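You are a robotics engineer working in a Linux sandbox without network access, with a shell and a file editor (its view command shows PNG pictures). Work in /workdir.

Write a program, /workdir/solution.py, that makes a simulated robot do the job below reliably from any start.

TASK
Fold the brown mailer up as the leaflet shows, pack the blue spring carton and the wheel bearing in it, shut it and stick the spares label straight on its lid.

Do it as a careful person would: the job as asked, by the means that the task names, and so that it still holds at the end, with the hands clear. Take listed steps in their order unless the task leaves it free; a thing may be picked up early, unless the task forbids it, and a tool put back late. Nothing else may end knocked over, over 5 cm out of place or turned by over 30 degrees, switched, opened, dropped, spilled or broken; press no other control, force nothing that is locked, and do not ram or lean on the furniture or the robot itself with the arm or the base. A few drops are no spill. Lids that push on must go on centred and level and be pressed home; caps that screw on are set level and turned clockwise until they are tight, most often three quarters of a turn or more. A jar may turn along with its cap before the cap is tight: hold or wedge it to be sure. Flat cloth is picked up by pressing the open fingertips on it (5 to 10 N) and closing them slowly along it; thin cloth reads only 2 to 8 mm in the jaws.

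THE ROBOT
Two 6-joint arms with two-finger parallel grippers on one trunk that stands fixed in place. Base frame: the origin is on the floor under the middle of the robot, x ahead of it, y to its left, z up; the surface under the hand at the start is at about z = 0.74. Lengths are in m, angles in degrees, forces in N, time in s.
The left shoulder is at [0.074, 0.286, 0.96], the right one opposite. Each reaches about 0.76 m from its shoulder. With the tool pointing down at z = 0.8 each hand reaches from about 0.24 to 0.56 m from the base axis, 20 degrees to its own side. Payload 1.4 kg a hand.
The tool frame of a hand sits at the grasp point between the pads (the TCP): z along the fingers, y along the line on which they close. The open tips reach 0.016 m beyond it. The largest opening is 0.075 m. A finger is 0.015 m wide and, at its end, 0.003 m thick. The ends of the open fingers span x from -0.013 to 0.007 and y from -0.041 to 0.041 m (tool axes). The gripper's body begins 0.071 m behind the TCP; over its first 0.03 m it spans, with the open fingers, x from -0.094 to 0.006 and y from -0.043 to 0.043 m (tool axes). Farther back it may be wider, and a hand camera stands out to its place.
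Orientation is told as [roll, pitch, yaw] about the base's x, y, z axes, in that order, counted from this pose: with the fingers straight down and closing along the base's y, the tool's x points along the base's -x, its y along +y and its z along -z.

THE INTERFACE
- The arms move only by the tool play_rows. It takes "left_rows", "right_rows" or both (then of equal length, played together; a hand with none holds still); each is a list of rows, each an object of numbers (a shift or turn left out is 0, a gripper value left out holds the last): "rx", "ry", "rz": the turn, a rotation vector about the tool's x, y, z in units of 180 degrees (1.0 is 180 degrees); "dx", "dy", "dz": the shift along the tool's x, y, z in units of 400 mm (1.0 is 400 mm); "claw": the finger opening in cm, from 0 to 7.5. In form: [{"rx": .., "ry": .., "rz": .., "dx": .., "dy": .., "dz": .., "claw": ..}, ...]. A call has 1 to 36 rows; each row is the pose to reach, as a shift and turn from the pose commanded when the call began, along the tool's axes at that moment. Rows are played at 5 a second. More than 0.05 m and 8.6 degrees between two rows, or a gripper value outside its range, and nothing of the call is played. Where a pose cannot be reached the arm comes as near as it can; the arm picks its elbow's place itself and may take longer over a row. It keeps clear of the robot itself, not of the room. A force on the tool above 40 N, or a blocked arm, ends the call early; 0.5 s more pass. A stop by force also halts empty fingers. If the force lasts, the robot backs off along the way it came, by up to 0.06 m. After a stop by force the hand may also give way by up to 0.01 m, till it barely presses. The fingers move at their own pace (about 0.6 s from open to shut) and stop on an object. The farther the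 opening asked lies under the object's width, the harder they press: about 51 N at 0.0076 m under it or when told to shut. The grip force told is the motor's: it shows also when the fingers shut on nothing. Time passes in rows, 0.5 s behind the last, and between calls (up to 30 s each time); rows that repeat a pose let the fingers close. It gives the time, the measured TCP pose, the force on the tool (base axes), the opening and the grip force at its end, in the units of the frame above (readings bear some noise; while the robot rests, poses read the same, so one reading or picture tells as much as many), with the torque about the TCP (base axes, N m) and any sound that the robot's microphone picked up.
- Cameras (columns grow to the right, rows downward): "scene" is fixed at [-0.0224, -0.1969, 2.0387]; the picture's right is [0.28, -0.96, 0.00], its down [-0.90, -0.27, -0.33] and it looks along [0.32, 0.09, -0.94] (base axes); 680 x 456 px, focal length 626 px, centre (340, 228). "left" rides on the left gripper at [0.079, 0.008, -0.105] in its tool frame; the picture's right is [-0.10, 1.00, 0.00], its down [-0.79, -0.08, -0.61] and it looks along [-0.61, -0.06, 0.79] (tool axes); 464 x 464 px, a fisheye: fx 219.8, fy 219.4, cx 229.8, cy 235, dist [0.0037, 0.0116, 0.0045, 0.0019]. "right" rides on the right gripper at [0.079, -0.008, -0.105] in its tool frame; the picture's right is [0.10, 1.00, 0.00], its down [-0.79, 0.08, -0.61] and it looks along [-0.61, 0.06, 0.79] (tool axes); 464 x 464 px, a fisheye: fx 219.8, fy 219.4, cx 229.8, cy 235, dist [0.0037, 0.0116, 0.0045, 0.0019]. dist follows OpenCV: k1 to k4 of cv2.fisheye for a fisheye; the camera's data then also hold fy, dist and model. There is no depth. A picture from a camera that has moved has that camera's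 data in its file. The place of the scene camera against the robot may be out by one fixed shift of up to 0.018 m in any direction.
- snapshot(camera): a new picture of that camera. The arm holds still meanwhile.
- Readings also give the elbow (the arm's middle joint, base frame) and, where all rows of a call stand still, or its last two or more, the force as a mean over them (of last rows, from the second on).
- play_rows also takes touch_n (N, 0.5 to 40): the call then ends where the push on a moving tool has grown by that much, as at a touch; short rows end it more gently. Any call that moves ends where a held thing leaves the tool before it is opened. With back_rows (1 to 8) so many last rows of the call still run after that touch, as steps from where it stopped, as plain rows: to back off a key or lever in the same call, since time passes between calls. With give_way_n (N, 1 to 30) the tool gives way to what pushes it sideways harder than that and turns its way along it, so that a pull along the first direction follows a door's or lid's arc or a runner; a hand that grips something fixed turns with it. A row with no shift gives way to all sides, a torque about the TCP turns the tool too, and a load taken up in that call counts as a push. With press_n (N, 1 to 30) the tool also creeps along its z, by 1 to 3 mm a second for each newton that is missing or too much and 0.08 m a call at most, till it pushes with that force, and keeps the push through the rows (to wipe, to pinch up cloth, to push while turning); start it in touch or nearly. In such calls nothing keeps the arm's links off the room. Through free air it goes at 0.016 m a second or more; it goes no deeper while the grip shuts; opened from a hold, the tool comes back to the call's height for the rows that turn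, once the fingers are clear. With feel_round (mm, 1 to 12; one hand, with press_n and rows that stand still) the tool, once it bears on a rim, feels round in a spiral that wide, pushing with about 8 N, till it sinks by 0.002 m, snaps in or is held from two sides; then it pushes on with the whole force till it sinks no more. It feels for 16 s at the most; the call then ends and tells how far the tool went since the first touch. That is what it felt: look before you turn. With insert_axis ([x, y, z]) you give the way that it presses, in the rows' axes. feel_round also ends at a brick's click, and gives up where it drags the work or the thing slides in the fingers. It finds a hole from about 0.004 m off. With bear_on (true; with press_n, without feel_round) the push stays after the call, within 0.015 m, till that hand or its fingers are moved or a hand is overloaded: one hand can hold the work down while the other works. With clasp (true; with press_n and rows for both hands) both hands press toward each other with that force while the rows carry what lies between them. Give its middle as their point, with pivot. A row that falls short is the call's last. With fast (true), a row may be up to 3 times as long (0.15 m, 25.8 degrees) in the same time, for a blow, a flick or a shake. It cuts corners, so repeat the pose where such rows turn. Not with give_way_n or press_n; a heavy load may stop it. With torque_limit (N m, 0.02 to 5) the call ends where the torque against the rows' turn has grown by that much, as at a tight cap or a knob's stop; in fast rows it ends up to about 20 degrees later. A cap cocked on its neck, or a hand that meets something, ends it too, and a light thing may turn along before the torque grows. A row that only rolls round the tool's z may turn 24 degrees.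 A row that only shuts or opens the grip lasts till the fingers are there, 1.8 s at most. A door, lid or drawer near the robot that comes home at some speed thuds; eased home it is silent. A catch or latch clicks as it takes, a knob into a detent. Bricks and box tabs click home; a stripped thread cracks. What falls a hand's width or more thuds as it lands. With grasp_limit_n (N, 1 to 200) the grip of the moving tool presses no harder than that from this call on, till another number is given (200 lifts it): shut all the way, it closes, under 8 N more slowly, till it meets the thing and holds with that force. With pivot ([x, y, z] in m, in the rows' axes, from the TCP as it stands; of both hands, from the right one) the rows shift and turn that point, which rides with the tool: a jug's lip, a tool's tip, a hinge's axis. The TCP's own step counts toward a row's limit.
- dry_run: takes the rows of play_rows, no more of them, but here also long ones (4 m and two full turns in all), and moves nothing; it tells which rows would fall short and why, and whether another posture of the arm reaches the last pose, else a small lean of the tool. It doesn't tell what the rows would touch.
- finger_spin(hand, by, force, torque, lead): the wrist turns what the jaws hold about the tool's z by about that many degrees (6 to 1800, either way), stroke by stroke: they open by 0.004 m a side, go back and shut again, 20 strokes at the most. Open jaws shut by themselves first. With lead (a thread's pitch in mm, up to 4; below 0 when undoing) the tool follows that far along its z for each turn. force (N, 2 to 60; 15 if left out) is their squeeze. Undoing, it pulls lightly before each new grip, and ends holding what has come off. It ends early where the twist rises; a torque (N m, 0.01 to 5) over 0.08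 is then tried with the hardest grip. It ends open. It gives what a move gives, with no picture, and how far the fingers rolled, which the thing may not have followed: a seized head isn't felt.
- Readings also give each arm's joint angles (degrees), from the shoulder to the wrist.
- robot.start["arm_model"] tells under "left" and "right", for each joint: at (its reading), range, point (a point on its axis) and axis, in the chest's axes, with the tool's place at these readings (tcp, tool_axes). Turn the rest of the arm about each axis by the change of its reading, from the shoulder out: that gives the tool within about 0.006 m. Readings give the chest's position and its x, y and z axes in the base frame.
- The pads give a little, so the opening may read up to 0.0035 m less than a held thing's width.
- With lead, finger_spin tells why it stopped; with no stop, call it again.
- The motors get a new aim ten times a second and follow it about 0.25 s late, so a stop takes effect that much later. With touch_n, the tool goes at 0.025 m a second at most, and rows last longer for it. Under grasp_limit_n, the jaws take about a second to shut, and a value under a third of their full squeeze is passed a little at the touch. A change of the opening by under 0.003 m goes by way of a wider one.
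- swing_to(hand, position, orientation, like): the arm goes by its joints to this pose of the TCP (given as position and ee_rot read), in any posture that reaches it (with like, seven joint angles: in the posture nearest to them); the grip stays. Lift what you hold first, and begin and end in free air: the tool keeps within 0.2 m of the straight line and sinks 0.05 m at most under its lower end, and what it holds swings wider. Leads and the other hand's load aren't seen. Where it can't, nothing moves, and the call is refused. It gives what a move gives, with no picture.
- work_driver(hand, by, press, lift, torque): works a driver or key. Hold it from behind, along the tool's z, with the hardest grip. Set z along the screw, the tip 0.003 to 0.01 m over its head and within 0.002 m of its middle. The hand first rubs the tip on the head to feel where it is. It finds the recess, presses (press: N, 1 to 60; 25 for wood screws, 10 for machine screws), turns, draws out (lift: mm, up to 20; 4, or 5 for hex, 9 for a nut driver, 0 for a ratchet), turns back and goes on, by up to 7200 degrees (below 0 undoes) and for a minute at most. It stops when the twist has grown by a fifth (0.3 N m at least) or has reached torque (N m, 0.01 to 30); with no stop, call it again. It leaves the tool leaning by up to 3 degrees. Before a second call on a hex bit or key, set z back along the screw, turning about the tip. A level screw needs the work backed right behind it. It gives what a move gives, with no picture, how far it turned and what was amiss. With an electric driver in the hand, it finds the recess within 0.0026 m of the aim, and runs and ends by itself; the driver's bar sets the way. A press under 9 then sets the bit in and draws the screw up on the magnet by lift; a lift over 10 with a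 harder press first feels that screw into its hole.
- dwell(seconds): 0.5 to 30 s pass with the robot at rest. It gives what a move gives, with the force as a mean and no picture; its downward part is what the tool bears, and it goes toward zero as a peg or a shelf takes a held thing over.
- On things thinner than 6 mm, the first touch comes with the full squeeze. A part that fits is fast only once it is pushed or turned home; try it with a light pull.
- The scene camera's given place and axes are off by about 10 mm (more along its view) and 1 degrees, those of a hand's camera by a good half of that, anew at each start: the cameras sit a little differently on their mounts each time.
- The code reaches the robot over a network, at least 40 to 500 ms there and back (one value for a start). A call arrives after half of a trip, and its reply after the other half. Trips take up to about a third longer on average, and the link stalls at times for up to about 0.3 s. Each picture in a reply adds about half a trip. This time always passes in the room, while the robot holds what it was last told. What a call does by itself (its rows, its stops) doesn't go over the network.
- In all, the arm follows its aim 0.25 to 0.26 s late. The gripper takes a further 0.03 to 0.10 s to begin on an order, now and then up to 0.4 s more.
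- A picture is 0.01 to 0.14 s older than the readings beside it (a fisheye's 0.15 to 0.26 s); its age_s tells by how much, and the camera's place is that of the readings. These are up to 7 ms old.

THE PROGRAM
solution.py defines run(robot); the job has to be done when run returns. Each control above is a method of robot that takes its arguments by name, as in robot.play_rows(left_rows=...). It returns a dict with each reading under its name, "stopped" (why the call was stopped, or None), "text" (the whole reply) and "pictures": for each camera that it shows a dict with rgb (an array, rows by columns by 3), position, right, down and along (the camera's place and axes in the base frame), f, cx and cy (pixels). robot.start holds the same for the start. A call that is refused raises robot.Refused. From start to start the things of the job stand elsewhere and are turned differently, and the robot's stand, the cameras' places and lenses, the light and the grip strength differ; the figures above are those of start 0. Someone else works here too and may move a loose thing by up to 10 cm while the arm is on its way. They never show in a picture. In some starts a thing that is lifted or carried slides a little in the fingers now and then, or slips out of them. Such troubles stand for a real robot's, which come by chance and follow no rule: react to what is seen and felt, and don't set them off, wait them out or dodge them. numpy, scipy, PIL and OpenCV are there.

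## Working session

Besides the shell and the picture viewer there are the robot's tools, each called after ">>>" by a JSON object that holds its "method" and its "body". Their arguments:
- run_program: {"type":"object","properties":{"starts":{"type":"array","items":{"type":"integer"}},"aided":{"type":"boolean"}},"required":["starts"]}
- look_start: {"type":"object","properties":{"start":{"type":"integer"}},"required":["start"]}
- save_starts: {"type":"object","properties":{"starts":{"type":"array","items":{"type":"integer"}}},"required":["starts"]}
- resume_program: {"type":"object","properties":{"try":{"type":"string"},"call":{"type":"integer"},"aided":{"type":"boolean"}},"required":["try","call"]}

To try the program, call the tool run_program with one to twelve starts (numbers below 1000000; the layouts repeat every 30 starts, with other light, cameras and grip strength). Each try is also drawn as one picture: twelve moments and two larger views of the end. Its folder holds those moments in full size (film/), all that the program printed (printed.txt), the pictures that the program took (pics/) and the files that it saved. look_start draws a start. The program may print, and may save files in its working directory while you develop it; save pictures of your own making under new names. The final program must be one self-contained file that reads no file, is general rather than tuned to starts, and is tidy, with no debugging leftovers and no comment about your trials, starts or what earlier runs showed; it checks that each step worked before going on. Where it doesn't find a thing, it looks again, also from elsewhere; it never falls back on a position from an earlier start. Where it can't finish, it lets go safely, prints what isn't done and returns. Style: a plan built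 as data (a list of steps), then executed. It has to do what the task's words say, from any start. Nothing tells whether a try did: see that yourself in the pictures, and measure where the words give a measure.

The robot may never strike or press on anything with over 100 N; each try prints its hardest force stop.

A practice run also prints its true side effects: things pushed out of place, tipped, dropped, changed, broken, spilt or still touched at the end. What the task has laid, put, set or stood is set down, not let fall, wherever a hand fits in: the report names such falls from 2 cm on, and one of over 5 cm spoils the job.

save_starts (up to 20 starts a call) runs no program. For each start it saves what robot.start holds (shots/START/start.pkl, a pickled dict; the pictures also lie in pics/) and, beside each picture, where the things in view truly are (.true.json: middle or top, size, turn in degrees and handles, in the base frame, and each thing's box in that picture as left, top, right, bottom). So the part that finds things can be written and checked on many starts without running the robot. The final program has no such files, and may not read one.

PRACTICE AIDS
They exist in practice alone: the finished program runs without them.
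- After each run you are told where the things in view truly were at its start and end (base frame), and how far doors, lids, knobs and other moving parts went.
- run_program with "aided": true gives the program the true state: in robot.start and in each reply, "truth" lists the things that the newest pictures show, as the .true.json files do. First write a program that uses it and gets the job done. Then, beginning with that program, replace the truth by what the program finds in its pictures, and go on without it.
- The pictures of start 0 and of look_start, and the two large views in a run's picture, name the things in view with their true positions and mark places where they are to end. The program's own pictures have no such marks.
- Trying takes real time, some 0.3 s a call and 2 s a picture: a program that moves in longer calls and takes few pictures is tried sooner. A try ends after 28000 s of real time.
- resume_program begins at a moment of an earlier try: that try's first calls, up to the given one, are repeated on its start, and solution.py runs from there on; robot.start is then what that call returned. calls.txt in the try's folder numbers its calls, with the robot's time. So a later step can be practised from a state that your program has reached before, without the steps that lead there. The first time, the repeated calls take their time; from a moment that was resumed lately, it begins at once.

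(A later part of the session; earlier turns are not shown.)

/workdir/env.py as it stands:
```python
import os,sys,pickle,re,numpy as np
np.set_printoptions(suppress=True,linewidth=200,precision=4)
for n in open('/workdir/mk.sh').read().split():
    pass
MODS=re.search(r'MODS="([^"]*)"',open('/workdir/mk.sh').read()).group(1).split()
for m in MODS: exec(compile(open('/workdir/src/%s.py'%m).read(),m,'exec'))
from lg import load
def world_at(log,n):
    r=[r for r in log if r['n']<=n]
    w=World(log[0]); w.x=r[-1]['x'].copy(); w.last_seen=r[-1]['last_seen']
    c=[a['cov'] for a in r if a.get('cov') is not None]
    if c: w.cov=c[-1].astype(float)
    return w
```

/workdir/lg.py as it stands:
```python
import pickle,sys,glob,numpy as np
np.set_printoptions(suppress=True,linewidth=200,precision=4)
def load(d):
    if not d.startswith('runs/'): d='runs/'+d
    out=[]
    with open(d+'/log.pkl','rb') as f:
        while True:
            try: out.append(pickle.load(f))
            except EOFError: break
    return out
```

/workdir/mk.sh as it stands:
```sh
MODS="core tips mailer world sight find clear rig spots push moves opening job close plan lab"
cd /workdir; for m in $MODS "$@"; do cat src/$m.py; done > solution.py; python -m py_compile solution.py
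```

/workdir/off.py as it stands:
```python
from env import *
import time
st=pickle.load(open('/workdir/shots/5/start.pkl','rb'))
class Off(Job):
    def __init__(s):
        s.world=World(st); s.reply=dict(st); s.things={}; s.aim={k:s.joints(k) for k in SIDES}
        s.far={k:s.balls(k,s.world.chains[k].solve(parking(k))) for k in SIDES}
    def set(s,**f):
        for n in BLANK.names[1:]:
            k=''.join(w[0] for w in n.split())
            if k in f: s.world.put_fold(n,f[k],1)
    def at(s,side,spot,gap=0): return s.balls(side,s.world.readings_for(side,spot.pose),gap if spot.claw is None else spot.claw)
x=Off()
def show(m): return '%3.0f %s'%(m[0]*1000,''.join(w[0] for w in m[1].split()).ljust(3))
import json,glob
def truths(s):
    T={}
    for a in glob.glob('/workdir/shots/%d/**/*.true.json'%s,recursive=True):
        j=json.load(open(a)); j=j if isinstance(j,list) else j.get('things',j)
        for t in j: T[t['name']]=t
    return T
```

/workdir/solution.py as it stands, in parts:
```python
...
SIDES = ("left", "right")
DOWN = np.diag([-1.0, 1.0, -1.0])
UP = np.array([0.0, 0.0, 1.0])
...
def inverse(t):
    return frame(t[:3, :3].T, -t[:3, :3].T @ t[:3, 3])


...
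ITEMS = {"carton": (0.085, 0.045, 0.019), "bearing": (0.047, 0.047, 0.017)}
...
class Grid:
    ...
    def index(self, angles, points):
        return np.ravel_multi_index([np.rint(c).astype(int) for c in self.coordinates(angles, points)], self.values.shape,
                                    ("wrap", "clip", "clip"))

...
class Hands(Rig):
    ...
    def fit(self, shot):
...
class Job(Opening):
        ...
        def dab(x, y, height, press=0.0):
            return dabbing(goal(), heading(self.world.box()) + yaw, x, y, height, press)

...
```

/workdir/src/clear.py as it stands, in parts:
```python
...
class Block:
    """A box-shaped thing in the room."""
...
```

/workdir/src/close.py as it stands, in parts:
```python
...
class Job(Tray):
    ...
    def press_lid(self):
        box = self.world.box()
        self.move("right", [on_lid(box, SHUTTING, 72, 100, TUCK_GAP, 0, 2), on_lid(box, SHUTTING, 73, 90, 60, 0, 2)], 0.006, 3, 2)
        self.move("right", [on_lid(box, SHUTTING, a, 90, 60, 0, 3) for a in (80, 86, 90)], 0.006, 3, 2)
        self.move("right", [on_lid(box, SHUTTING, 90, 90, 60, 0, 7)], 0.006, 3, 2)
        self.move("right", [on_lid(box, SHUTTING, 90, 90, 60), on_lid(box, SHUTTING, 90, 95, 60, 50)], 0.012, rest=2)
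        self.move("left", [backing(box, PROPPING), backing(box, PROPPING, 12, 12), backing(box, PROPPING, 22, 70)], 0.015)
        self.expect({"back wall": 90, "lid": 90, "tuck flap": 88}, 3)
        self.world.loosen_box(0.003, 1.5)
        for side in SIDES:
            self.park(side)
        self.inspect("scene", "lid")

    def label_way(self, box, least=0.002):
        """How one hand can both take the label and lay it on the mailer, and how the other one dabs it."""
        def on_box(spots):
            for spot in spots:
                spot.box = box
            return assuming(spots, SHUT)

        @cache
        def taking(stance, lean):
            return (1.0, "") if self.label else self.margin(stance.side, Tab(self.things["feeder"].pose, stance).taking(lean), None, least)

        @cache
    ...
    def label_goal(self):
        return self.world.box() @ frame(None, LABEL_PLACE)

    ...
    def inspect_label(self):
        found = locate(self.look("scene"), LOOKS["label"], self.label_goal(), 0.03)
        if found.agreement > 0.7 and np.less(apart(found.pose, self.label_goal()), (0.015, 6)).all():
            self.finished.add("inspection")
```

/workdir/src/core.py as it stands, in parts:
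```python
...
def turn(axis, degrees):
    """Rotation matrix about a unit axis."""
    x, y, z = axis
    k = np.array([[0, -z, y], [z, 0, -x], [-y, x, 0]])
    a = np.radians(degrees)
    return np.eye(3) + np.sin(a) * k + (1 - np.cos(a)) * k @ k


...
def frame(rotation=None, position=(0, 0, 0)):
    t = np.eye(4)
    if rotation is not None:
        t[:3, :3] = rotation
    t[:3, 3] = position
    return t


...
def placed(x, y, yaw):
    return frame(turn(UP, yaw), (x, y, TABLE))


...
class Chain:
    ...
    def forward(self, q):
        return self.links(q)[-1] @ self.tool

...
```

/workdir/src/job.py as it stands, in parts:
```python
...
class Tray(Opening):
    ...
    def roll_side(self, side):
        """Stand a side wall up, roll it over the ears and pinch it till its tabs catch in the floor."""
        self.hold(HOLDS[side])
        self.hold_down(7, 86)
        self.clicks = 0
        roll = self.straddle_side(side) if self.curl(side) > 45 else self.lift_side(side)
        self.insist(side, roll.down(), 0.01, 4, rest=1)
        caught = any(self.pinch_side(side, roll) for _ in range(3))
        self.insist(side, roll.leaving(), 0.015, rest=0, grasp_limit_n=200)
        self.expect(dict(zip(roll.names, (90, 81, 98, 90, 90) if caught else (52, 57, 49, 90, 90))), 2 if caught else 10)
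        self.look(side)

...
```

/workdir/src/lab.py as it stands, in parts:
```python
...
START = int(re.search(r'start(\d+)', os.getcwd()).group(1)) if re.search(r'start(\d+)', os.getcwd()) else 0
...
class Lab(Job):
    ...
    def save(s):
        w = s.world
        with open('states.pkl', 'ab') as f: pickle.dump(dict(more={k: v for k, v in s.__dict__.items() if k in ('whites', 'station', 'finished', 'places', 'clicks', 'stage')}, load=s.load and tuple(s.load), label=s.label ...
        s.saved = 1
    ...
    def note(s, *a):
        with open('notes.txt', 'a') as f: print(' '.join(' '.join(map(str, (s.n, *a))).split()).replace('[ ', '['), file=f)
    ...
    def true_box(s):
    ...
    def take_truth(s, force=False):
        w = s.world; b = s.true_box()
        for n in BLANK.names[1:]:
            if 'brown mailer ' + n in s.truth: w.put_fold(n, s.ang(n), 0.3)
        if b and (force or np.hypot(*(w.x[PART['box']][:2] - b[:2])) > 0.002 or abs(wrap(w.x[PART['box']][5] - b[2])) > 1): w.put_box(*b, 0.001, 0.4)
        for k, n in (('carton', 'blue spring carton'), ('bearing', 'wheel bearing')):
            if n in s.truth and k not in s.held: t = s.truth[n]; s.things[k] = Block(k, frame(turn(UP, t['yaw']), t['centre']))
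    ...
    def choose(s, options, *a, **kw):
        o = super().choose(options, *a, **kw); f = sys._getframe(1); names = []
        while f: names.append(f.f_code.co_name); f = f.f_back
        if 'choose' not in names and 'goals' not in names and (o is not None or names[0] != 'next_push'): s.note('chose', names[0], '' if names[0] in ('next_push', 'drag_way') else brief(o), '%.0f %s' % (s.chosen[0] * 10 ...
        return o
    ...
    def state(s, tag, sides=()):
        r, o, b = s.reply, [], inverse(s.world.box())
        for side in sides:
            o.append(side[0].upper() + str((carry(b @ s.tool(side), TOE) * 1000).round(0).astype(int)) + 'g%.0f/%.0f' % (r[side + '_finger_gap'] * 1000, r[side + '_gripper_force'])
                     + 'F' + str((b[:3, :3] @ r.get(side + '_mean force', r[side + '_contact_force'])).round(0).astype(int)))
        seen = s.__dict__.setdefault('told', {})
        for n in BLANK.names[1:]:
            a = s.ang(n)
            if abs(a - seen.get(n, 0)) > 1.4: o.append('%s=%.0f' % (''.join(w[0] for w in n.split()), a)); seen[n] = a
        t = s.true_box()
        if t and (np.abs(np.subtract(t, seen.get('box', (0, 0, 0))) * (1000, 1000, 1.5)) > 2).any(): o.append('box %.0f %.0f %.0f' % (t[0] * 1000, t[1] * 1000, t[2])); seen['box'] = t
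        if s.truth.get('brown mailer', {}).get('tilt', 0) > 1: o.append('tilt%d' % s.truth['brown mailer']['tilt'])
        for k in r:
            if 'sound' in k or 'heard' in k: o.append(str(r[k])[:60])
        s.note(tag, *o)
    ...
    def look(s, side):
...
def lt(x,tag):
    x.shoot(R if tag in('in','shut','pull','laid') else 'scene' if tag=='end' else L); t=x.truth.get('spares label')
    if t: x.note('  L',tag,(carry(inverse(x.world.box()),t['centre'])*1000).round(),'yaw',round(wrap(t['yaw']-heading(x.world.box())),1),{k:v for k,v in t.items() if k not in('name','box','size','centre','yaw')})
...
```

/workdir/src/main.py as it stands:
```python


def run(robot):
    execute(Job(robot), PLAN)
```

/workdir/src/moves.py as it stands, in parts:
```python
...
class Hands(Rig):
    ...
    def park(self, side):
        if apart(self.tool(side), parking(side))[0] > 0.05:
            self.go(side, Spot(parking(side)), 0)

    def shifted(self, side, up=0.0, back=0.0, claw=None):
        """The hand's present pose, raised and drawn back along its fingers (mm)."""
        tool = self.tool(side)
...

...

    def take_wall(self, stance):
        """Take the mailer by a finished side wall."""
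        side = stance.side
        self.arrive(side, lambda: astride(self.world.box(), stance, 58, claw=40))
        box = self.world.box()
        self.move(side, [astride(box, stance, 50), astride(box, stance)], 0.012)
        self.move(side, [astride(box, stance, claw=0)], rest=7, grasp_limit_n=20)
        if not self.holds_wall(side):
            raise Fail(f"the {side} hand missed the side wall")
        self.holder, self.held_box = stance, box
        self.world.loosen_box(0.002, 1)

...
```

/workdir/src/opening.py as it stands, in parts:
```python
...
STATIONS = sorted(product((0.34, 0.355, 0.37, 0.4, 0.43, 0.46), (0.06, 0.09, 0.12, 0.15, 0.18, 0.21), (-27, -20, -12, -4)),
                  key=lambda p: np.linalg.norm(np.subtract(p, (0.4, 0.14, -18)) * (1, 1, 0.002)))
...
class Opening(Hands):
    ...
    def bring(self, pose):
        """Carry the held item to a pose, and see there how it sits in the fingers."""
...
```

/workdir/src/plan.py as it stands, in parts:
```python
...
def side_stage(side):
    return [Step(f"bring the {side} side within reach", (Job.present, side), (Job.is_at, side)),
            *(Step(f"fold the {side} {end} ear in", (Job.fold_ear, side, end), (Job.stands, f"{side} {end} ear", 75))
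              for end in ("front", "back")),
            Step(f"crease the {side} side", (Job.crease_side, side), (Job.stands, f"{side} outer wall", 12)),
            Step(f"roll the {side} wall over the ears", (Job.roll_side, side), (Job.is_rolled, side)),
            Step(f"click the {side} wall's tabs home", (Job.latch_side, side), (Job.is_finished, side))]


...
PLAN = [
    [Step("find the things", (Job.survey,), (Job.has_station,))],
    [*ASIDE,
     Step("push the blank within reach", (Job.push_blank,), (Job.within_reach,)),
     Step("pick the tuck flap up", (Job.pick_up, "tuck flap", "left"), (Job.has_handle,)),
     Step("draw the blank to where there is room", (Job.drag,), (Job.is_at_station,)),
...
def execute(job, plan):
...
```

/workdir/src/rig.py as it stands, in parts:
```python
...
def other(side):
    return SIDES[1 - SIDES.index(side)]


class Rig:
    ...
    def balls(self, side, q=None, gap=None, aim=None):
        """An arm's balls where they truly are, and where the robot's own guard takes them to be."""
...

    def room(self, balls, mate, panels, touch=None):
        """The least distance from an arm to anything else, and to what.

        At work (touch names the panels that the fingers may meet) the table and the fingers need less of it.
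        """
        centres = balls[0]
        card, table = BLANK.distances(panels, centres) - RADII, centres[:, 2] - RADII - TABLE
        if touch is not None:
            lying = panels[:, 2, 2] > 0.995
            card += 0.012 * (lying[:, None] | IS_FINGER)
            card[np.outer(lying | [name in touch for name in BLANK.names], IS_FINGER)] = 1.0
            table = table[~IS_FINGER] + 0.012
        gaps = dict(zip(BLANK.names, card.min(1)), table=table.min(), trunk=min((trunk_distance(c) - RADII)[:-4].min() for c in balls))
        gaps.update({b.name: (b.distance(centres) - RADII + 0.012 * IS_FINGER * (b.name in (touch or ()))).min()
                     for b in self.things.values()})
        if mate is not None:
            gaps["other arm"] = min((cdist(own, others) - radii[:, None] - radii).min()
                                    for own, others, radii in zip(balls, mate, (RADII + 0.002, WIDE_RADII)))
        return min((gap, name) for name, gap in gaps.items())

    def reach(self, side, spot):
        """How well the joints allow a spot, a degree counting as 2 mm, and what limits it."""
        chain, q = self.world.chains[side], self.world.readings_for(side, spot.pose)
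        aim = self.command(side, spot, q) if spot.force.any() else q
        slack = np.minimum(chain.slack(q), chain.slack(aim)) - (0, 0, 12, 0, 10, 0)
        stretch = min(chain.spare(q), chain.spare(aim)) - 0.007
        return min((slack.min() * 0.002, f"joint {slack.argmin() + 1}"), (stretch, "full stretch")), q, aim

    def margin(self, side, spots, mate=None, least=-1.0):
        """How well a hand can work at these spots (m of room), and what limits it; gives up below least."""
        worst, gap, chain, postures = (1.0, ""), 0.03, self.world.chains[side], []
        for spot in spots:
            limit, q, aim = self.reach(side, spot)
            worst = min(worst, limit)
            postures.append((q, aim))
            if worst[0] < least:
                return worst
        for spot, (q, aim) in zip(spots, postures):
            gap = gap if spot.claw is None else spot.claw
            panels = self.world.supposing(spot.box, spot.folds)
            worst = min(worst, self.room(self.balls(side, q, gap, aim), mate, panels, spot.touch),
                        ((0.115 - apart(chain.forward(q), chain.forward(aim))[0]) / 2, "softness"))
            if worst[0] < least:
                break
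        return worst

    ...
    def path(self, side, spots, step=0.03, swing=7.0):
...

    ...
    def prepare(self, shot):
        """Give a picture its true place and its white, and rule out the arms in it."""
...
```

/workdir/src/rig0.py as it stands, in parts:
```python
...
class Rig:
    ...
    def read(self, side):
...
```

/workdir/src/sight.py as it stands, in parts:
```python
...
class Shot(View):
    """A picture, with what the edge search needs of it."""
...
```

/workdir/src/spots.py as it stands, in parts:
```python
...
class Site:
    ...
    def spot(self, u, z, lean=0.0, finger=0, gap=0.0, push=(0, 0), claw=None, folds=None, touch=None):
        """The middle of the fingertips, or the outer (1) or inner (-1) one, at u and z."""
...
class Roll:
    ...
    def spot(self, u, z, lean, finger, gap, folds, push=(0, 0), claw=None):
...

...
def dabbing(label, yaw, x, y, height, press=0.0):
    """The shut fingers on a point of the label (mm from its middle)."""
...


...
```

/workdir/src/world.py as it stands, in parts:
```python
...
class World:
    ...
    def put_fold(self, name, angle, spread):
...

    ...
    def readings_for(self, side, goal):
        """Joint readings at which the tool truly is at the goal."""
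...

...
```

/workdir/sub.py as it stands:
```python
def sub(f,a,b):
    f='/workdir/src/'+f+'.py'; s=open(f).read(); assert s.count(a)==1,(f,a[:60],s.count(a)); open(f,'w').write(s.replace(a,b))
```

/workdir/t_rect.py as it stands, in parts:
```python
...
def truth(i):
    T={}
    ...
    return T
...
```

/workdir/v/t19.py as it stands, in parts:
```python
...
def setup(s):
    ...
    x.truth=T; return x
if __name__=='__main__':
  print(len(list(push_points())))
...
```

```bash
cd /workdir && python - <<'E'
from sub import sub
sub('close','self.closing_margin, 0.009, -0.005)','self.closing_margin, 0.008, -0.005)')
sub('lab','''def run(robot):
    x = Lab(robot, RESUME(START) if 'RESUME' in globals() else None)
    try: job(x)
    except Fail as e: x.note('FAIL', e)
    x.look('scene'); x.save()''','''_complete = complete
def complete(x, stage):
    x.stage = PLAN.index(stage) if stage in PLAN else -1
    if x.stage >= globals().get('STOP', 99): raise SystemExit
    return _complete(x, stage)
def job(x): execute(x, PLAN[x.__dict__.get('stage', 0):])
def run(robot):
    global print
    import traceback, builtins
    x = Lab(robot, RESUME(START) if 'RESUME' in globals() else None)
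    print = lambda *a, **k: builtins.print(*a, **k) if k else x.note('##', 't%.0f' % x.reply['t'], *a)
    try: job(x)
    except SystemExit: pass
    except Fail as e: x.note('FAIL', e)
    except Exception: x.note('CRASH', traceback.format_exc()[-900:])
    x.look('scene'); x.state('end'); x.save()''')
sub('lab','''    def dwell(s, t)''','''    def bring(s, pose):
        g = s.load.grip; super().bring(pose); s.note('regrip', (1000 * (inverse(g) @ s.load.grip)[:3, 3]).round())
    def stick_label(s): super().stick_label(); lt(s, 'end')
    def dwell(s, t)''')
sub('lab',"        if not s.feed:\n            t = s.true_box()","        if not s.feed and s.truth:\n            t = s.true_box()")
sub('lab',"s.note('look', side[0], sh.fit.count,","s.note('look', side[0], sh.fit.count,")
E
sh mk.sh && grep -c . solution.py && python -c "
import ast;ast.parse(open('solution.py').read())"; grep -n "^def lt" -A4 src/lab.py
```

```text
2403
150:def lt(x,tag):
151-    x.shoot(R if tag in('in','shut','pull','laid') else 'scene' if tag=='end' else L); t=x.truth.get('spares label')
152-    if t: x.note('  L',tag,(carry(inverse(x.world.box()),t['centre'])*1000).round(),'yaw',round(wrap(t['yaw']-heading(x.world.box())),1),{k:v for k,v in t.items() if k not in('name','box','size','centre','yaw')})
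153-Lab.lt=lt
```

```bash
cd /workdir && cat fake.py | head -50; python -m pyflakes solution.py 2>&1 | head
```

```text
"""Offline dry run of solution.py: ideal arm, static truth, no pictures.  python fake.py START [run ck]"""
import sys,os,pickle,glob,json,numpy as np
st=int(sys.argv[1]); d='/workdir/v/fake_start%d'%st; os.makedirs(d,exist_ok=True)
for f in glob.glob(d+'/*'): os.remove(f)
os.chdir(d); G={}; exec(compile(open('/workdir/solution.py').read(),'solution','exec'),G); globals().update(G)
start=pickle.load(open('/workdir/shots/%d/start.pkl'%(st%30),'rb')); T={}
for a in glob.glob('/workdir/shots/%d/**/*.true.json'%(st%30),recursive=True):
    j=json.load(open(a)); j=j if isinstance(j,list) else j.get('things',j)
    for t in j: T[t['name']]=t
start['truth']=list(T.values())
class Robot:
    Refused=Exception
    def __init__(s): s.start=start; s.r=None; s.t=0
    def play_rows(s,**kw):
        x=LAB[0]; r=dict(x.reply); r.pop('truth',None); r['stopped']=None
        for side in SIDES:
            rows=kw.get(side+'_rows')
            if not rows: continue
            a=rows[-1]; P=x.world.chains[side].forward(x.aim[side])@nudge(np.array([a['dx']*.4,a['dy']*.4,a['dz']*.4,a['rx']*np.pi,a['ry']*np.pi,a['rz']*np.pi]))
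            P=x.world.chains[side].forward(LAST.get(side,x.world.chains[side].solve(P)))
            r[side+'_position']=P[:3,3]; r[side+'_ee_rot']=Rotation.from_matrix(P[:3,:3]@DOWN).as_euler('xyz',degrees=True)
            c=[b['claw'] for b in rows if 'claw' in b]
            if c: r[side+'_finger_gap']=c[-1]/100 if c[-1]>0 or 'grasp_limit_n' not in kw or kw['grasp_limit_n']>20 else 0.065
            if c and c[-1]==0 and 'grasp_limit_n' not in kw and .06<x.gap(side)<.07: r[side+'_finger_gap']=x.gap(side)
        s.t+=.2*len(kw.get('left_rows') or kw['right_rows'])+.8
        return r
    def dwell(s,seconds): return LAB[0].reply
    def dry_run(s,**kw): return {'text':''}
LAB=[]; LAST={}
o=Lab.__init__
def init(s,*a): o(s,*a); LAB.append(s); s.truth={}
Lab.__init__=init; Lab.shoot=lambda s,k:None; Lab.look=lambda s,k:None; Lab.log=lambda *a:None; Lab.state=lambda s,tag,*a:s.note(tag,*[k[0] for k in (a[0] if a else ())]) if '-v' in sys.argv else None
c=Rig.command
def command(s,side,spot,q=None):
    if q is None: LAST[side]=s.world.readings_for(side,spot.pose)
    return c(s,side,spot,q)
def post(cls,name,f):
    o=getattr(cls,name)
    def g(s,*a,**k): r=o(s,*a,**k); f(s,*a); return r
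    setattr(cls,name,g)
post(Hands,'prise',lambda s,st,r:s.world.put_fold(st.name,9,1))
post(Hands,'scoop',lambda s,st:s.world.put_fold(st.name,30,1))
mv=Rig.move
def move(s,side,spots,*a,**k):
    r=mv(s,side,spots,*a,**k)
    for n,v in spots[-1].folds.items(): s.world.put_fold(n,v,1)
    return r
Rig.move=move; Hands.holds_card=lambda s,k:True; Hands.holds_wall=lambda s,k:True
Lab.set_fake=lambda s:None
Rig.command=command; G['FAKE']=True
python3.13: No module named pyflakes
```

```bash
cd /workdir && cat > v/mock.py <<'E'
"""Dry run of the plan with an ideal arm and no pictures: python v/mock.py first_stage starts..."""
import sys; sys.path.insert(0,'/workdir'); sys.path.insert(0,'/workdir/v')
from t19 import *
import env, traceback
class Robot:
    class Refused(Exception): pass
    def __init__(s,x): s.x=x; s.t=0; s.n=0
    def play_rows(s,**kw):
        x=s.x; r=dict(x.reply); r['stopped']=None; r.pop('heard',None); s.n+=1
        for side in SIDES:
            rows=kw.get(side+'_rows')
            if not rows: continue
            P=x.world.chains[side].forward(x.last[side])
            r[side+'_position']=P[:3,3]; r[side+'_ee_rot']=Rotation.from_matrix(P[:3,:3]@DOWN).as_euler('xyz',degrees=True)
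            c=[b['claw'] for b in rows if 'claw' in b]; who={f.name for f in traceback.extract_stack()}
            if c: r[side+'_finger_gap']=c[-1]/100 or (ITEMS['carton'][1] if 'take' in who else .065 if 'prise' in who else .009 if who&{'take_wall','pinch_side'} else .002)
            if 'latch_side' in who: r['heard']='click'
            r[side+'_gripper_force']=0
        s.t+=.2*len(kw.get('left_rows') or kw['right_rows'])+.8
        return r
    def dwell(s,seconds): s.t+=seconds; return s.x.reply
class M(Job):
    def command(s,side,spot,q=None):
        if q is None: s.last[side]=s.world.readings_for(side,spot.pose)
        return super().command(side,spot,q)
    def look(s,c): s.sh.found=True; return s.sh
    def shoot(s,c): return s.sh
    def inspect(s,*a): return s.sh
    def see(s,*a): return True
    def prise(s,st,r): super().prise(st,r); s.world.put_fold(st.name,9,1)
    def inspect_label(s): s.finished.add('inspection')
    def move(s,side,spots,*a,**k):
        m=s.margin(side,spots,s.balls(other(side)))
        if m[0]<-0.001 and ('joint' in m[1] or m[1] in('full stretch','other arm','trunk','wall','leaflet','feeder','softness')): s.out.append('%s:%s:%.0f %s'%(sys._getframe(1).f_code.co_name,side[0],m[0]*1000,m[1]))
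        return super().move(side,spots,*a,**k)
def mock(s):
    x=setup(s); x.__class__=M; x.last={}; x.out=[]; x.robot=Robot(x); S=pickle.load(open('shots/%d/start.pkl'%s,'rb')); x.sh=x.prepare(Shot(S['pictures']['scene'],'scene',x.world))
    x.sh.evidence=lambda c:np.ones(x.sh.light.shape,'f4')*(c=='dark')
    for k,n in (('carton','blue spring carton'),('bearing','wheel bearing')):
        t=x.truth.get(n); x.things[k]=Block(k,frame(turn(UP,t['yaw']),t['centre']) if t else frame(None,(.4,.5,.7485)))
    return x
if __name__=='__main__':
  for s in map(int,sys.argv[2:]):
    t0=time.time(); x=mock(s)
    env.print=lambda *a: x.out.append(' '.join(a)) if a[0][:4] in('Trou','Not ','The ') else None
    for k in SIDES: x.park(k)
    x.station=x.choose([placed(*p) for p in STATIONS],x.station_margin,.0125)
    env.execute(x,PLAN[1:]); print(s,'%.0fs sim %.0f calls %d'%(time.time()-t0,x.robot.t,x.robot.n),*[o[:110] for o in x.out],sep=' | ',flush=True)
E
timeout 500 python v/mock.py 1 5 0 2>&1 | tail -20
```

```text
5 | 29s sim 818 calls 296 | stick_label:l:-17 joint 4 | stick_label:l:-5 full stretch | stick_label:l:-17 joint 4 | stick_label:l:-5 joint 4 | Trouble while trying to see that the label sits straight: it didn't take | Trouble while trying to see that the label sits straight: it didn't take | Trouble while trying to see that the label sits straight: it didn't take | Trouble while trying to see that the label sits straight: it didn't take | Trouble while trying to see that the label sits straight: it didn't take | Not done: see that the label sits straight
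0 | 47s sim 864 calls 310 | insist:r:-2 other arm | Trouble while trying to see that the label sits straight: it didn't take | Trouble while trying to see that the label sits straight: it didn't take | Trouble while trying to see that the label sits straight: it didn't take | Trouble while trying to see that the label sits straight: it didn't take | Trouble while trying to see that the label sits straight: it didn't take | Not done: see that the label sits straight
```

```bash
cd /workdir && python - <<'E'
from sub import sub
sub('close','''        self.park(side)
        for last, place in zip(DABS, DABS[1:]):
            self.move(mate, [dab(last, 0), dab(last, 12), dab(place, 14)], 0.012, rest=0)
            self.move(mate, [dab(place, 0), dab(place, 0, 5)], 0.005, rest=2)
        self.move(mate, [dab(DABS[-1], 0), dab(DABS[-1], 40)], 0.012)
        self.park(mate)
''','''        self.park(side)
        self.move(mate, [dab(DABS[0], 0), dab(DABS[0], 15)], 0.012, rest=0)
        self.dab_down(mate, DAB_YAWS[side])

    def dab_down(self, side, yaws):
        goal = self.label_goal()
        yaw = self.choose(yaws, lambda yaw, least: self.margin(side, [dabbing(goal, yaw, *p, 0, 5) for p in DABS], None, least), 0.02, -1)
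        for place in DABS[1:]:
            self.move(side, [dabbing(goal, yaw, *place, 14)], 0.012, rest=0)
            self.move(side, [dabbing(goal, yaw, *place, 0), dabbing(goal, yaw, *place, 0, 5)], 0.005, rest=2)
            self.move(side, [dabbing(goal, yaw, *place, 0), dabbing(goal, yaw, *place, 12)], 0.012, rest=0)
        self.move(side, [self.shifted(side, 30)])
        self.park(side)
''')
sub('lab',"    def stick_label(s): super().stick_label(); lt(s, 'end')\n","")
sub('lab',"    x.look('scene'); x.state('end'); x.save()","    x.look('scene'); x.state('end'); x.save(); lt(x, 'end')")
E
sed -i 's/env.execute(x,PLAN\[1:\])/env.execute(x,PLAN[1:-1]+[PLAN[-1][:-1]])/' v/mock.py; sh mk.sh
(timeout 280 python v/mock.py 1 7 12 16 3 > v/o1.txt 2>&1 &) ; timeout 280 python v/mock.py 1 21 5 14 2 > v/o2.txt 2>&1; sleep 15; cat v/o1.txt v/o2.txt
```

```text
7 | 37s sim 868 calls 322 | push_blank:r:-6 joint 4 | insist:r:-2 other arm | The mailer is packed, shut and labelled.
12 | 33s sim 852 calls 314 | The mailer is packed, shut and labelled.
16 | 35s sim 846 calls 314 | insist:r:-2 other arm | The mailer is packed, shut and labelled.
3 | 37s sim 907 calls 331 | insist:r:-2 other arm | The mailer is packed, shut and labelled.
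21 | 40s sim 850 calls 314 | insist:r:-2 other arm | The mailer is packed, shut and labelled.
5 | 27s sim 823 calls 304 | The mailer is packed, shut and labelled.
14 | 39s sim 878 calls 324 | insist:r:-2 other arm | The mailer is packed, shut and labelled.
2 | 36s sim 876 calls 322 | The mailer is packed, shut and labelled.
```

```bash
cd /workdir && sh mk.sh && ls runs | tail -3 && tail -5 solution.py && cp -r src old/src_1640
```

```text
041_start11
041_start3
041_start9
    x.look('scene'); x.state('end'); x.save(); lt(x, 'end')
def lt(x,tag):
    x.shoot(R if tag in('in','shut','pull','laid') else 'scene' if tag=='end' else L); t=x.truth.get('spares label')
    if t: x.note('  L',tag,(carry(inverse(x.world.box()),t['centre'])*1000).round(),'yaw',round(wrap(t['yaw']-heading(x.world.box())),1),{k:v for k,v in t.items() if k not in('name','box','size','centre','yaw')})
Lab.lt=lt
```

>>> {"method": "run_program", "body": {"starts": [5,7,12,16,21,1], "aided": true}}

```text
start 5: the program ran to its end; ended at 1038 s after 442 calls; force stops 0; side effects: none; picture: runs/042_start5/film.png
truly, at the start (base frame, m): brown mailer middle [0.385, 0.005, 0.741], turned 9.0 degrees; blue spring carton middle [0.534, 0.252, 0.749], turned 119.0 degrees; brown mailer inside top [0.384, 0.008, 0.743], turned 9.0 degrees; wheel bearing middle [0.501, 0.423, 0.748], turned -44.0 degrees; spares label middle [0.414, -0.232, 0.815], turned -107.0 degrees; brown mailer left front ear middle [0.285, -0.097, 0.741], turned to -0.0 degrees (shut 90.0, open 0.0); brown mailer left outer wall middle [0.263, -0.015, 0.741], turned to -0.0 degrees (shut 90.0, open 0.0); brown mailer left wall top middle [0.231, -0.02, 0.741], turned to -0.0 degrees (shut 90.0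, open 0.0); brown mailer left inner wall middle [0.199, -0.025, 0.741], turned to -0.0 degrees (shut 90.0, open 0.0); brown mailer front wall middle [0.398, -0.08, 0.741], turned to 0.0 degrees (shut 90.0, open 0.0); brown mailer left back ear middle [0.258, 0.07, 0.741], turned to 0.0 degrees (shut 90.0, open 0.0); label feeder middle [0.45, -0.243, 0.777], turned -107.0 degrees; brown mailer back wall middle [0.371, 0.09, 0.741], turned to -0.0 degrees (shut 90.0, open 0.0); brown mailer tuck flap middle [0.345, 0.253, 0.741], turned to -0.0 degrees (shut 90.0, open 0.0); brown mailer right front ear middle [0.511, -0.061, 0.741], turned to -0.0 degrees (shut 90.0, open 0.0); brown mailer left lid wing middle [0.255, 0.157, 0.741], turned to 0.0 degrees (shut 90.0, open 0.0)
truly, at the end (base frame, m): brown mailer middle [0.429, 0.038, 0.741], turned -88.0 degrees; spares label middle [0.449, 0.022, 0.801], turned -88.0 degrees; label feeder middle [0.45, -0.243, 0.777], turned -107.0 degrees; brown mailer left wall top middle [0.425, 0.128, 0.801], turned to 80.8 degrees (shut 90.0, open 0.0); brown mailer left outer wall middle [0.425, 0.131, 0.771], turned to 89.6 degrees (shut 90.0, open 0.0); brown mailer left inner wall middle [0.425, 0.124, 0.773], turned to 98.4 degrees (shut 90.0, open 0.0); brown mailer left lid wing middle [0.426, 0.117, 0.777], turned to 97.3 degrees (shut 90.0, open 0.0); brown mailer left back ear middle [0.456, 0.129, 0.769], turned to 89.5 degrees (shut 90.0, open 0.0)
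truly, parts that move: brown mailer left front ear turns from 90 (shut) to 0 (open) degrees: -0 at the start, -19.4 to 172 on the way, 89.5 at the end; brown mailer left outer wall turns from 90 (shut) to 0 (open) degrees: -0 at the start, -0 to 90.5 on the way, 89.6 at the end; brown mailer left wall top turns from 90 (shut) to 0 (open) degrees: -0 at the start, -0.1 to 98.5 on the way, 80.8 at the end; brown mailer left inner wall turns from 90 (shut) to 0 (open) degrees: -0 at the start, -0 to 110 on the way, 98.4 at the end; brown mailer front wall turns from 90 (shut) to 0 (open) degrees: 0 at the start, 0 to 144.9 on the way, 85.7 at the end; brown mailer left back ear turns from 90 (shut) to 0 (open) degrees: 0 at the start, -4.9 to 164 on the way, 89.5 at the end; brown mailer back wall turns from 90 (shut) to 0 (open) degrees: -0 at the start, -0.1 to 137.9 on the way, 91.3 at the end; brown mailer tuck flap turns from 90 (shut) to 0 (open) degrees: -0 at the start, -0 to 116.3 on the way, 88.4 at the end

start 7: the program ran to its end; ended at 608 s after 337 calls; force stops 0; side effects: none; picture: runs/042_start7/film.png
truly, at the start (base frame, m): brown mailer middle [0.351, -0.006, 0.741], turned -97.0 degrees; blue spring carton middle [0.571, 0.159, 0.749], turned 171.0 degrees; brown mailer inside top [0.355, -0.006, 0.743], turned -97.0 degrees; wheel bearing middle [0.435, 0.274, 0.748], turned -52.0 degrees; spares label middle [0.488, -0.368, 0.815], turned -75.0 degrees; brown mailer right outer wall middle [0.336, -0.128, 0.741], turned to -0.0 degrees (shut 90.0, open 0.0); brown mailer left inner wall middle [0.374, 0.181, 0.741], turned to 0.0 degrees (shut 90.0, open 0.0); brown mailer right wall top middle [0.332, -0.161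, 0.741], turned to 0.0 degrees (shut 90.0, open 0.0); brown mailer left wall top middle [0.37, 0.149, 0.741], turned to 0.0 degrees (shut 90.0, open 0.0); brown mailer right front ear middle [0.253, -0.11, 0.741], turned to -0.0 degrees (shut 90.0, open 0.0); brown mailer right inner wall middle [0.328, -0.193, 0.741], turned to 0.0 degrees (shut 90.0, open 0.0); brown mailer left outer wall middle [0.366, 0.116, 0.741], turned to -0.0 degrees (shut 90.0, open 0.0); brown mailer left front ear middle [0.281, 0.118, 0.741], turned to -0.0 degrees (shut 90.0, open 0.0); brown mailer right back ear middle [0.421, -0.13, 0.741], turned to 0.0 degrees (shut 90.0, open 0.0); brown mailer left back ear middle [0.449, 0.098, 0.741], turned to 0.0 degrees (shut 90.0, open 0.0); brown mailer front wall middle [0.266, 0.004, 0.741], turned to 0.0 degrees (shut 90.0, open 0.0)
truly, at the end (base frame, m): brown mailer middle [0.364, 0.038, 0.742], turned -18.0 degrees; blue spring carton middle [0.38, 0.536, 0.749], turned -144.0 degrees; brown mailer inside top [0.365, 0.042, 0.743], turned -18.0 degrees; wheel bearing middle [0.518, 0.528, 0.748], turned -7.0 degrees; spares label middle [0.488, -0.368, 0.815], turned -75.0 degrees; label feeder middle [0.525, -0.358, 0.777], turned -75.0 degrees; brown mailer tuck flap middle [0.44, 0.278, 0.742], turned to 0.2 degrees (shut 90.0, open 0.0); brown mailer left lid wing middle [0.317, 0.233, 0.742], turned to 0.3 degrees (shut 90.0, open 0.0); brown mailer lid middle [0.416, 0.201, 0.741], turned to 0.0 degrees (shut 90.0, open 0.0); brown mailer left back ear middle [0.28, 0.154, 0.742], turned to 0.2 degrees (shut 90.0, open 0.0); brown mailer right lid wing middle [0.515, 0.17, 0.742], turned to 0.2 degrees (shut 90.0, open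 0.0); brown mailer back wall middle [0.39, 0.12, 0.742], turned to -0.0 degrees (shut 90.0, open 0.0)
truly, parts that move: brown mailer right outer wall turns from 90 (shut) to 0 (open) degrees: -0 at the start, -0 to 0.1 on the way, 0 at the end; brown mailer left inner wall turns from 90 (shut) to 0 (open) degrees: 0 at the start, 0 to 0.1 on the way, 0 at the end; brown mailer right wall top turns from 90 (shut) to 0 (open) degrees: 0 at the start, -0.1 to 0 on the way, -0 at the end; brown mailer left wall top turns from 90 (shut) to 0 (open) degrees: 0 at the start, -0.1 to 0 on the way, -0.1 at the end; brown mailer right front ear turns from 90 (shut) to 0 (open) degrees: -0 at the start, -0 to -0 on the way, 0 at the end; brown mailer right inner wall turns from 90 (shut) to 0 (open) degrees: 0 at the start, 0 to 0.1 on the way, 0.1 at the end; brown mailer left outer wall turns from 90 (shut) to 0 (open) degrees: -0 at the start, -0 to -0 on the way, -0 at the end; brown mailer left front ear turns from 90 (shut) to 0 (open) degrees: -0 at the start, -0 to -0 on the way, 0 at the end

start 12: the program ran to its end; ended at 1049 s after 445 calls; force stops 0; side effects: none; picture: runs/042_start12/film.png
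truly, at the start (base frame, m): brown mailer middle [0.381, 0.05, 0.741], turned -73.0 degrees; blue spring carton middle [0.537, 0.291, 0.749], turned -148.0 degrees; brown mailer inside top [0.385, 0.051, 0.743], turned -73.0 degrees; wheel bearing middle [0.517, 0.412, 0.748], turned 125.0 degrees; spares label middle [0.581, -0.242, 0.815], turned -82.0 degrees; brown mailer left wall top middle [0.336, 0.199, 0.741], turned to 0.0 degrees (shut 90.0, open 0.0); brown mailer left inner wall middle [0.326, 0.23, 0.741], turned to 0.0 degrees (shut 90.0, open 0.0); brown mailer left outer wall middle [0.345, 0.168, 0.741], turned to -0.0 degrees (shut 90.0, open 0.0); brown mailer front wall middle [0.299, 0.025, 0.741], turned to 0.0 degrees (shut 90.0, open 0.0); brown mailer right front ear middle [0.334, -0.084, 0.741], turned to -0.0 degrees (shut 90.0, open 0.0); brown mailer left back ear middle [0.429, 0.185, 0.741], turned to 0.0 degrees (shut 90.0, open 0.0); brown mailer left front ear middle [0.267, 0.136, 0.741], turned to -0.0 degrees (shut 90.0, open 0.0); brown mailer right outer wall middle [0.417, -0.067, 0.741], turned to -0.0 degrees (shut 90.0, open 0.0); brown mailer right wall top middle [0.427, -0.099, 0.741], turned to 0.0 degrees (shut 90.0, open 0.0); brown mailer left lid wing middle [0.515, 0.199, 0.741], turned to 0.0 degrees (shut 90.0, open 0.0); brown mailer back wall middle [0.464, 0.075, 0.741], turned to -0.0 degrees (shut 90.0, open 0.0)
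truly, at the end (base frame, m): brown mailer middle [0.464, 0.059, 0.741], turned -97.0 degrees; blue spring carton middle [0.39, 0.536, 0.749], turned -143.0 degrees; brown mailer inside top [0.468, 0.059, 0.743], turned -97.0 degrees; spares label middle [0.581, -0.242, 0.815], turned -82.0 degrees; brown mailer left wall top middle [0.48, 0.187, 0.791], turned to 48.4 degrees (shut 90.0, open 0.0); brown mailer left inner wall middle [0.477, 0.159, 0.802], turned to 64.9 degrees (shut 90.0, open 0.0); brown mailer left outer wall middle [0.478, 0.17, 0.765], turned to 51.8 degrees (shut 90.0, open 0.0); brown mailer left lid wing middle [0.538, 0.155, 0.856], turned to 0.2 degrees (shut 90.0, open 0.0); brown mailer left front ear middle [0.442, 0.15, 0.771], turned to 96.0 degrees (shut 90.0, open 0.0); label feeder middle [0.619, -0.236, 0.777], turned -82.0 degrees
truly, parts that move: brown mailer left wall top turns from 90 (shut) to 0 (open) degrees: 0 at the start, -0.1 to 98.4 on the way, 48.4 at the end; brown mailer left inner wall turns from 90 (shut) to 0 (open) degrees: 0 at the start, 0 to 111.4 on the way, 64.9 at the end; brown mailer left outer wall turns from 90 (shut) to 0 (open) degrees: -0 at the start, -0.1 to 90.8 on the way, 51.8 at the end; brown mailer front wall turns from 90 (shut) to 0 (open) degrees: 0 at the start, 0 to 145 on the way, 86.5 at the end; brown mailer right front ear turns from 90 (shut) to 0 (open) degrees: -0 at the start, -19.7 to 169.3 on the way, 89.5 at the end; brown mailer left back ear turns from 90 (shut) to 0 (open) degrees: 0 at the start, -5.8 to 172 on the way, 97.1 at the end; brown mailer left front ear turns from 90 (shut) to 0 (open) degrees: -0 at the start, -19.7 to 171.9 on the way, 96 at the end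; brown mailer right outer wall turns from 90 (shut) to 0 (open) degrees: -0 at the start, -0 to 90.6 on the way, 89.5 at the end

start 16: the program ran to its end; ended at 905 s after 414 calls; force stops 0; side effects: none; picture: runs/042_start16/film.png
truly, at the start (base frame, m): brown mailer middle [0.338, -0.066, 0.741], turned -71.0 degrees; blue spring carton middle [0.562, 0.229, 0.749], turned 172.0 degrees; brown mailer inside top [0.342, -0.065, 0.743], turned -71.0 degrees; wheel bearing middle [0.51, 0.359, 0.748], turned 78.0 degrees; spares label middle [0.376, -0.373, 0.815], turned -108.0 degrees; brown mailer right outer wall middle [0.378, -0.183, 0.741], turned to -0.0 degrees (shut 90.0, open 0.0); brown mailer left inner wall middle [0.278, 0.112, 0.741], turned to 0.0 degrees (shut 90.0, open 0.0); brown mailer left wall top middle [0.288, 0.081, 0.741], turned to 0.0 degrees (shut 90.0, open 0.0); brown mailer right wall top middle [0.388, -0.214, 0.741], turned to 0.0 degrees (shut 90.0, open 0.0); brown mailer right front ear middle [0.295, -0.202, 0.741], turned to -0.0 degrees (shut 90.0, open 0.0); brown mailer left outer wall middle [0.299, 0.05, 0.741], turned to -0.0 degrees (shut 90.0, open 0.0); brown mailer right inner wall middle [0.399, -0.244, 0.741], turned to 0.0 degrees (shut 90.0, open 0.0); brown mailer left back ear middle [0.382, 0.07, 0.741], turned to 0.0 degrees (shut 90.0, open 0.0); brown mailer right back ear middle [0.456, -0.148, 0.741], turned to 0.0 degrees (shut 90.0, open 0.0); brown mailer front wall middle [0.257, -0.094, 0.741], turned to 0.0 degrees (shut 90.0, open 0.0); brown mailer left front ear middle [0.221, 0.015, 0.741], turned to -0.0 degrees (shut 90.0, open 0.0)
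truly, at the end (base frame, m): brown mailer middle [0.449, 0.165, 0.741], turned -94.0 degrees; blue spring carton middle [0.383, 0.544, 0.749], turned -144.0 degrees; brown mailer inside top [0.453, 0.165, 0.743], turned -94.0 degrees; wheel bearing middle [0.521, 0.557, 0.748], turned 106.0 degrees; spares label middle [0.376, -0.373, 0.815], turned -108.0 degrees; label feeder middle [0.412, -0.384, 0.777], turned -108.0 degrees; brown mailer left inner wall middle [0.462, 0.353, 0.744], turned to 1.2 degrees (shut 90.0, open 0.0); brown mailer left wall top middle [0.459, 0.321, 0.742], turned to 1.1 degrees (shut 90.0, open 0.0); brown mailer left lid wing middle [0.528, 0.264, 0.855], turned to 0.3 degrees (shut 90.0, open 0.0); brown mailer left outer wall middle [0.457, 0.288, 0.742], turned to 0.6 degrees (shut 90.0, open 0.0); brown mailer left back ear middle [0.518, 0.276, 0.769], turned to -0.3 degrees (shut 90.0, open 0.0); brown mailer front wall middle [0.388, 0.169, 0.77], turned to 79.3 degrees (shut 90.0, open 0.0); brown mailer tuck flap middle [0.52, 0.161, 0.933], turned to 26.0 degrees (shut 90.0, open 0.0); brown mailer lid middle [0.522, 0.16, 0.854], turned to 1.4 degrees (shut 90.0, open 0.0); brown mailer back wall middle [0.51, 0.161, 0.771], turned to 81.3 degrees (shut 90.0, open 0.0)
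truly, parts that move: brown mailer right outer wall turns from 90 (shut) to 0 (open) degrees: -0 at the start, -0 to 90.6 on the way, 41.2 at the end; brown mailer left inner wall turns from 90 (shut) to 0 (open) degrees: 0 at the start, 0 to 1.2 on the way, 1.2 at the end; brown mailer left wall top turns from 90 (shut) to 0 (open) degrees: 0 at the start, 0 to 1.1 on the way, 1.1 at the end; brown mailer right wall top turns from 90 (shut) to 0 (open) degrees: 0 at the start, -7.6 to 98.3 on the way, 5 at the end; brown mailer right front ear turns from 90 (shut) to 0 (open) degrees: -0 at the start, -20.9 to 170.1 on the way, 101.1 at the end; brown mailer left outer wall turns from 90 (shut) to 0 (open) degrees: -0 at the start, -0 to 2.6 on the way, 0.6 at the end; brown mailer right inner wall turns from 90 (shut) to 0 (open) degrees: 0 at the start, 0 to 124.1 on the way, 54.8 at the end; brown mailer left back ear turns from 90 (shut) to 0 (open) degrees: 0 at the start, -5.9 to 0.4 on the way, -0.3 at the end

start 21: the program ran to its end; ended at 486 s after 219 calls; force stops 0; side effects: none; picture: runs/042_start21/film.png
truly, at the start (base frame, m): brown mailer middle [0.482, 0.005, 0.741], turned 85.0 degrees; blue spring carton middle [0.469, 0.448, 0.749], turned 110.0 degrees; brown mailer inside top [0.478, 0.005, 0.743], turned 85.0 degrees; wheel bearing middle [0.425, 0.223, 0.748], turned 117.0 degrees; spares label middle [0.493, -0.325, 0.815], turned -109.0 degrees; brown mailer left lid wing middle [0.303, -0.085, 0.741], turned to 0.0 degrees (shut 90.0, open 0.0); brown mailer right lid wing middle [0.319, 0.122, 0.741], turned to 0.0 degrees (shut 90.0, open 0.0); brown mailer left back ear middle [0.388, -0.103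, 0.741], turned to 0.0 degrees (shut 90.0, open 0.0); brown mailer right back ear middle [0.407, 0.126, 0.741], turned to 0.0 degrees (shut 90.0, open 0.0); brown mailer lid middle [0.312, 0.019, 0.741], turned to -0.0 degrees (shut 90.0, open 0.0); brown mailer right wall top middle [0.494, 0.16, 0.741], turned to 0.0 degrees (shut 90.0, open 0.0); brown mailer right inner wall middle [0.497, 0.193, 0.741], turned to 0.0 degrees (shut 90.0, open 0.0); brown mailer back wall middle [0.396, 0.012, 0.741], turned to -0.0 degrees (shut 90.0, open 0.0); brown mailer right outer wall middle [0.492, 0.128, 0.741], turned to -0.0 degrees (shut 90.0, open 0.0); brown mailer left outer wall middle [0.472, -0.118, 0.741], turned to -0.0 degrees (shut 90.0, open 0.0); brown mailer tuck flap middle [0.232, 0.025, 0.741], turned to -0.0 degrees (shut 90.0, open 0.0)
truly, at the end (base frame, m): brown mailer middle [0.419, 0.159, 0.741], turned -89.0 degrees; blue spring carton middle [0.362, 0.534, 0.749], turned -144.0 degrees; brown mailer inside top [0.423, 0.159, 0.743], turned -89.0 degrees; wheel bearing middle [0.505, 0.553, 0.748], turned 160.0 degrees; spares label middle [0.493, -0.325, 0.815], turned -109.0 degrees; brown mailer left inner wall middle [0.415, 0.347, 0.742], turned to -0.0 degrees (shut 90.0, open 0.0); brown mailer left front ear middle [0.356, 0.272, 0.769], turned to -6.5 degrees (shut 90.0, open 0.0); brown mailer left wall top middle [0.416, 0.314, 0.742], turned to -0.1 degrees (shut 90.0, open 0.0); brown mailer left lid wing middle [0.492, 0.264, 0.855], turned to 0.7 degrees (shut 90.0, open 0.0); label feeder middle [0.529, -0.338, 0.777], turned -109.0 degrees; brown mailer left outer wall middle [0.417, 0.282, 0.742], turned to 0.5 degrees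 (shut 90.0, open 0.0); brown mailer left back ear middle [0.479, 0.275, 0.769], turned to -1.1 degrees (shut 90.0, open 0.0); brown mailer tuck flap middle [0.493, 0.16, 0.932], turned to 29.5 degrees (shut 90.0, open 0.0); brown mailer front wall middle [0.361, 0.157, 0.771], turned to 86.1 degrees (shut 90.0, open 0.0); brown mailer lid middle [0.494, 0.16, 0.854], turned to 1.4 degrees (shut 90.0, open 0.0); brown mailer back wall middle [0.481, 0.16, 0.771], turned to 80.0 degrees (shut 90.0, open 0.0)
truly, parts that move: brown mailer left lid wing turns from 90 (shut) to 0 (open) degrees: 0 at the start, 0 to 0.8 on the way, 0.7 at the end; brown mailer right lid wing turns from 90 (shut) to 0 (open) degrees: 0 at the start, 0 to 0.7 on the way, 0.6 at the end; brown mailer left back ear turns from 90 (shut) to 0 (open) degrees: 0 at the start, -4.9 to 1.2 on the way, -1.1 at the end; brown mailer right back ear turns from 90 (shut) to 0 (open) degrees: 0 at the start, -1.2 to 172 on the way, 96.2 at the end; brown mailer lid turns from 90 (shut) to 0 (open) degrees: -0 at the start, -0 to 12.5 on the way, 1.4 at the end; brown mailer right wall top turns from 90 (shut) to 0 (open) degrees: 0 at the start, -0.1 to 0.1 on the way, 0 at the end; brown mailer right inner wall turns from 90 (shut) to 0 (open) degrees: 0 at the start, -0.1 to 0 on the way, -0.1 at the end; brown mailer back wall turns from 90 (shut) to 0 (open) degrees: -0 at the start, -0.1 to 137.9 on the way, 80 at the end

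start 1: the program ran to its end; ended at 908 s after 432 calls; force stops 0; side effects: none; picture: runs/042_start1/film.png
truly, at the start (base frame, m): brown mailer middle [0.37, 0.041, 0.741], turned -58.0 degrees; blue spring carton middle [0.419, 0.395, 0.749], turned -25.0 degrees; brown mailer inside top [0.373, 0.043, 0.743], turned -58.0 degrees; wheel bearing middle [0.52, 0.459, 0.748], turned -149.0 degrees; spares label middle [0.556, -0.279, 0.815], turned -59.0 degrees; brown mailer front wall middle [0.297, -0.004, 0.741], turned to 0.0 degrees (shut 90.0, open 0.0); brown mailer left front ear middle [0.238, 0.094, 0.741], turned to -0.0 degrees (shut 90.0, open 0.0); brown mailer right front ear middle [0.359, -0.101, 0.741], turned to -0.0 degrees (shut 90.0, open 0.0); brown mailer left outer wall middle [0.305, 0.145, 0.741], turned to -0.0 degrees (shut 90.0, open 0.0); brown mailer right outer wall middle [0.435, -0.064, 0.741], turned to -0.0 degrees (shut 90.0, open 0.0); brown mailer left wall top middle [0.288, 0.173, 0.741], turned to 0.0 degrees (shut 90.0, open 0.0); brown mailer right wall top middle [0.452, -0.092, 0.741], turned to 0.0 degrees (shut 90.0, open 0.0); brown mailer back wall middle [0.443, 0.086, 0.741], turned to -0.0 degrees (shut 90.0, open 0.0); brown mailer left inner wall middle [0.271, 0.201, 0.741], turned to 0.0 degrees (shut 90.0, open 0.0); brown mailer right inner wall middle [0.469, -0.119, 0.741], turned to 0.0 degrees (shut 90.0, open 0.0); brown mailer left back ear middle [0.382, 0.183, 0.741], turned to 0.0 degrees (shut 90.0, open 0.0)
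truly, at the end (base frame, m): brown mailer middle [0.382, 0.02, 0.741], turned -84.0 degrees; spares label middle [0.396, 0.004, 0.8], turned -84.0 degrees; label feeder middle [0.589, -0.26, 0.777], turned -59.0 degrees; brown mailer left wall top middle [0.373, 0.11, 0.801], turned to 80.6 degrees (shut 90.0, open 0.0); brown mailer left outer wall middle [0.372, 0.113, 0.771], turned to 89.6 degrees (shut 90.0, open 0.0); brown mailer left inner wall middle [0.373, 0.106, 0.773], turned to 98.6 degrees (shut 90.0, open 0.0); brown mailer left lid wing middle [0.374, 0.099, 0.777], turned to 96.3 degrees (shut 90.0, open 0.0)
truly, parts that move: brown mailer front wall turns from 90 (shut) to 0 (open) degrees: 0 at the start, 0 to 144 on the way, 85.7 at the end; brown mailer left front ear turns from 90 (shut) to 0 (open) degrees: -0 at the start, -17.1 to 172 on the way, 89.5 at the end; brown mailer right front ear turns from 90 (shut) to 0 (open) degrees: -0 at the start, -17.1 to 167.3 on the way, 89.5 at the end; brown mailer left outer wall turns from 90 (shut) to 0 (open) degrees: -0 at the start, -0.2 to 90.5 on the way, 89.6 at the end; brown mailer right outer wall turns from 90 (shut) to 0 (open) degrees: -0 at the start, -0 to 90.7 on the way, 89.6 at the end; brown mailer left wall top turns from 90 (shut) to 0 (open) degrees: 0 at the start, 0 to 98 on the way, 80.6 at the end; brown mailer right wall top turns from 90 (shut) to 0 (open) degrees: 0 at the start, 0 to 97.8 on the way, 80.4 at the end; brown mailer back wall turns from 90 (shut) to 0 (open) degrees: -0 at the start, -0.1 to 138.2 on the way, 91.3 at the end
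```

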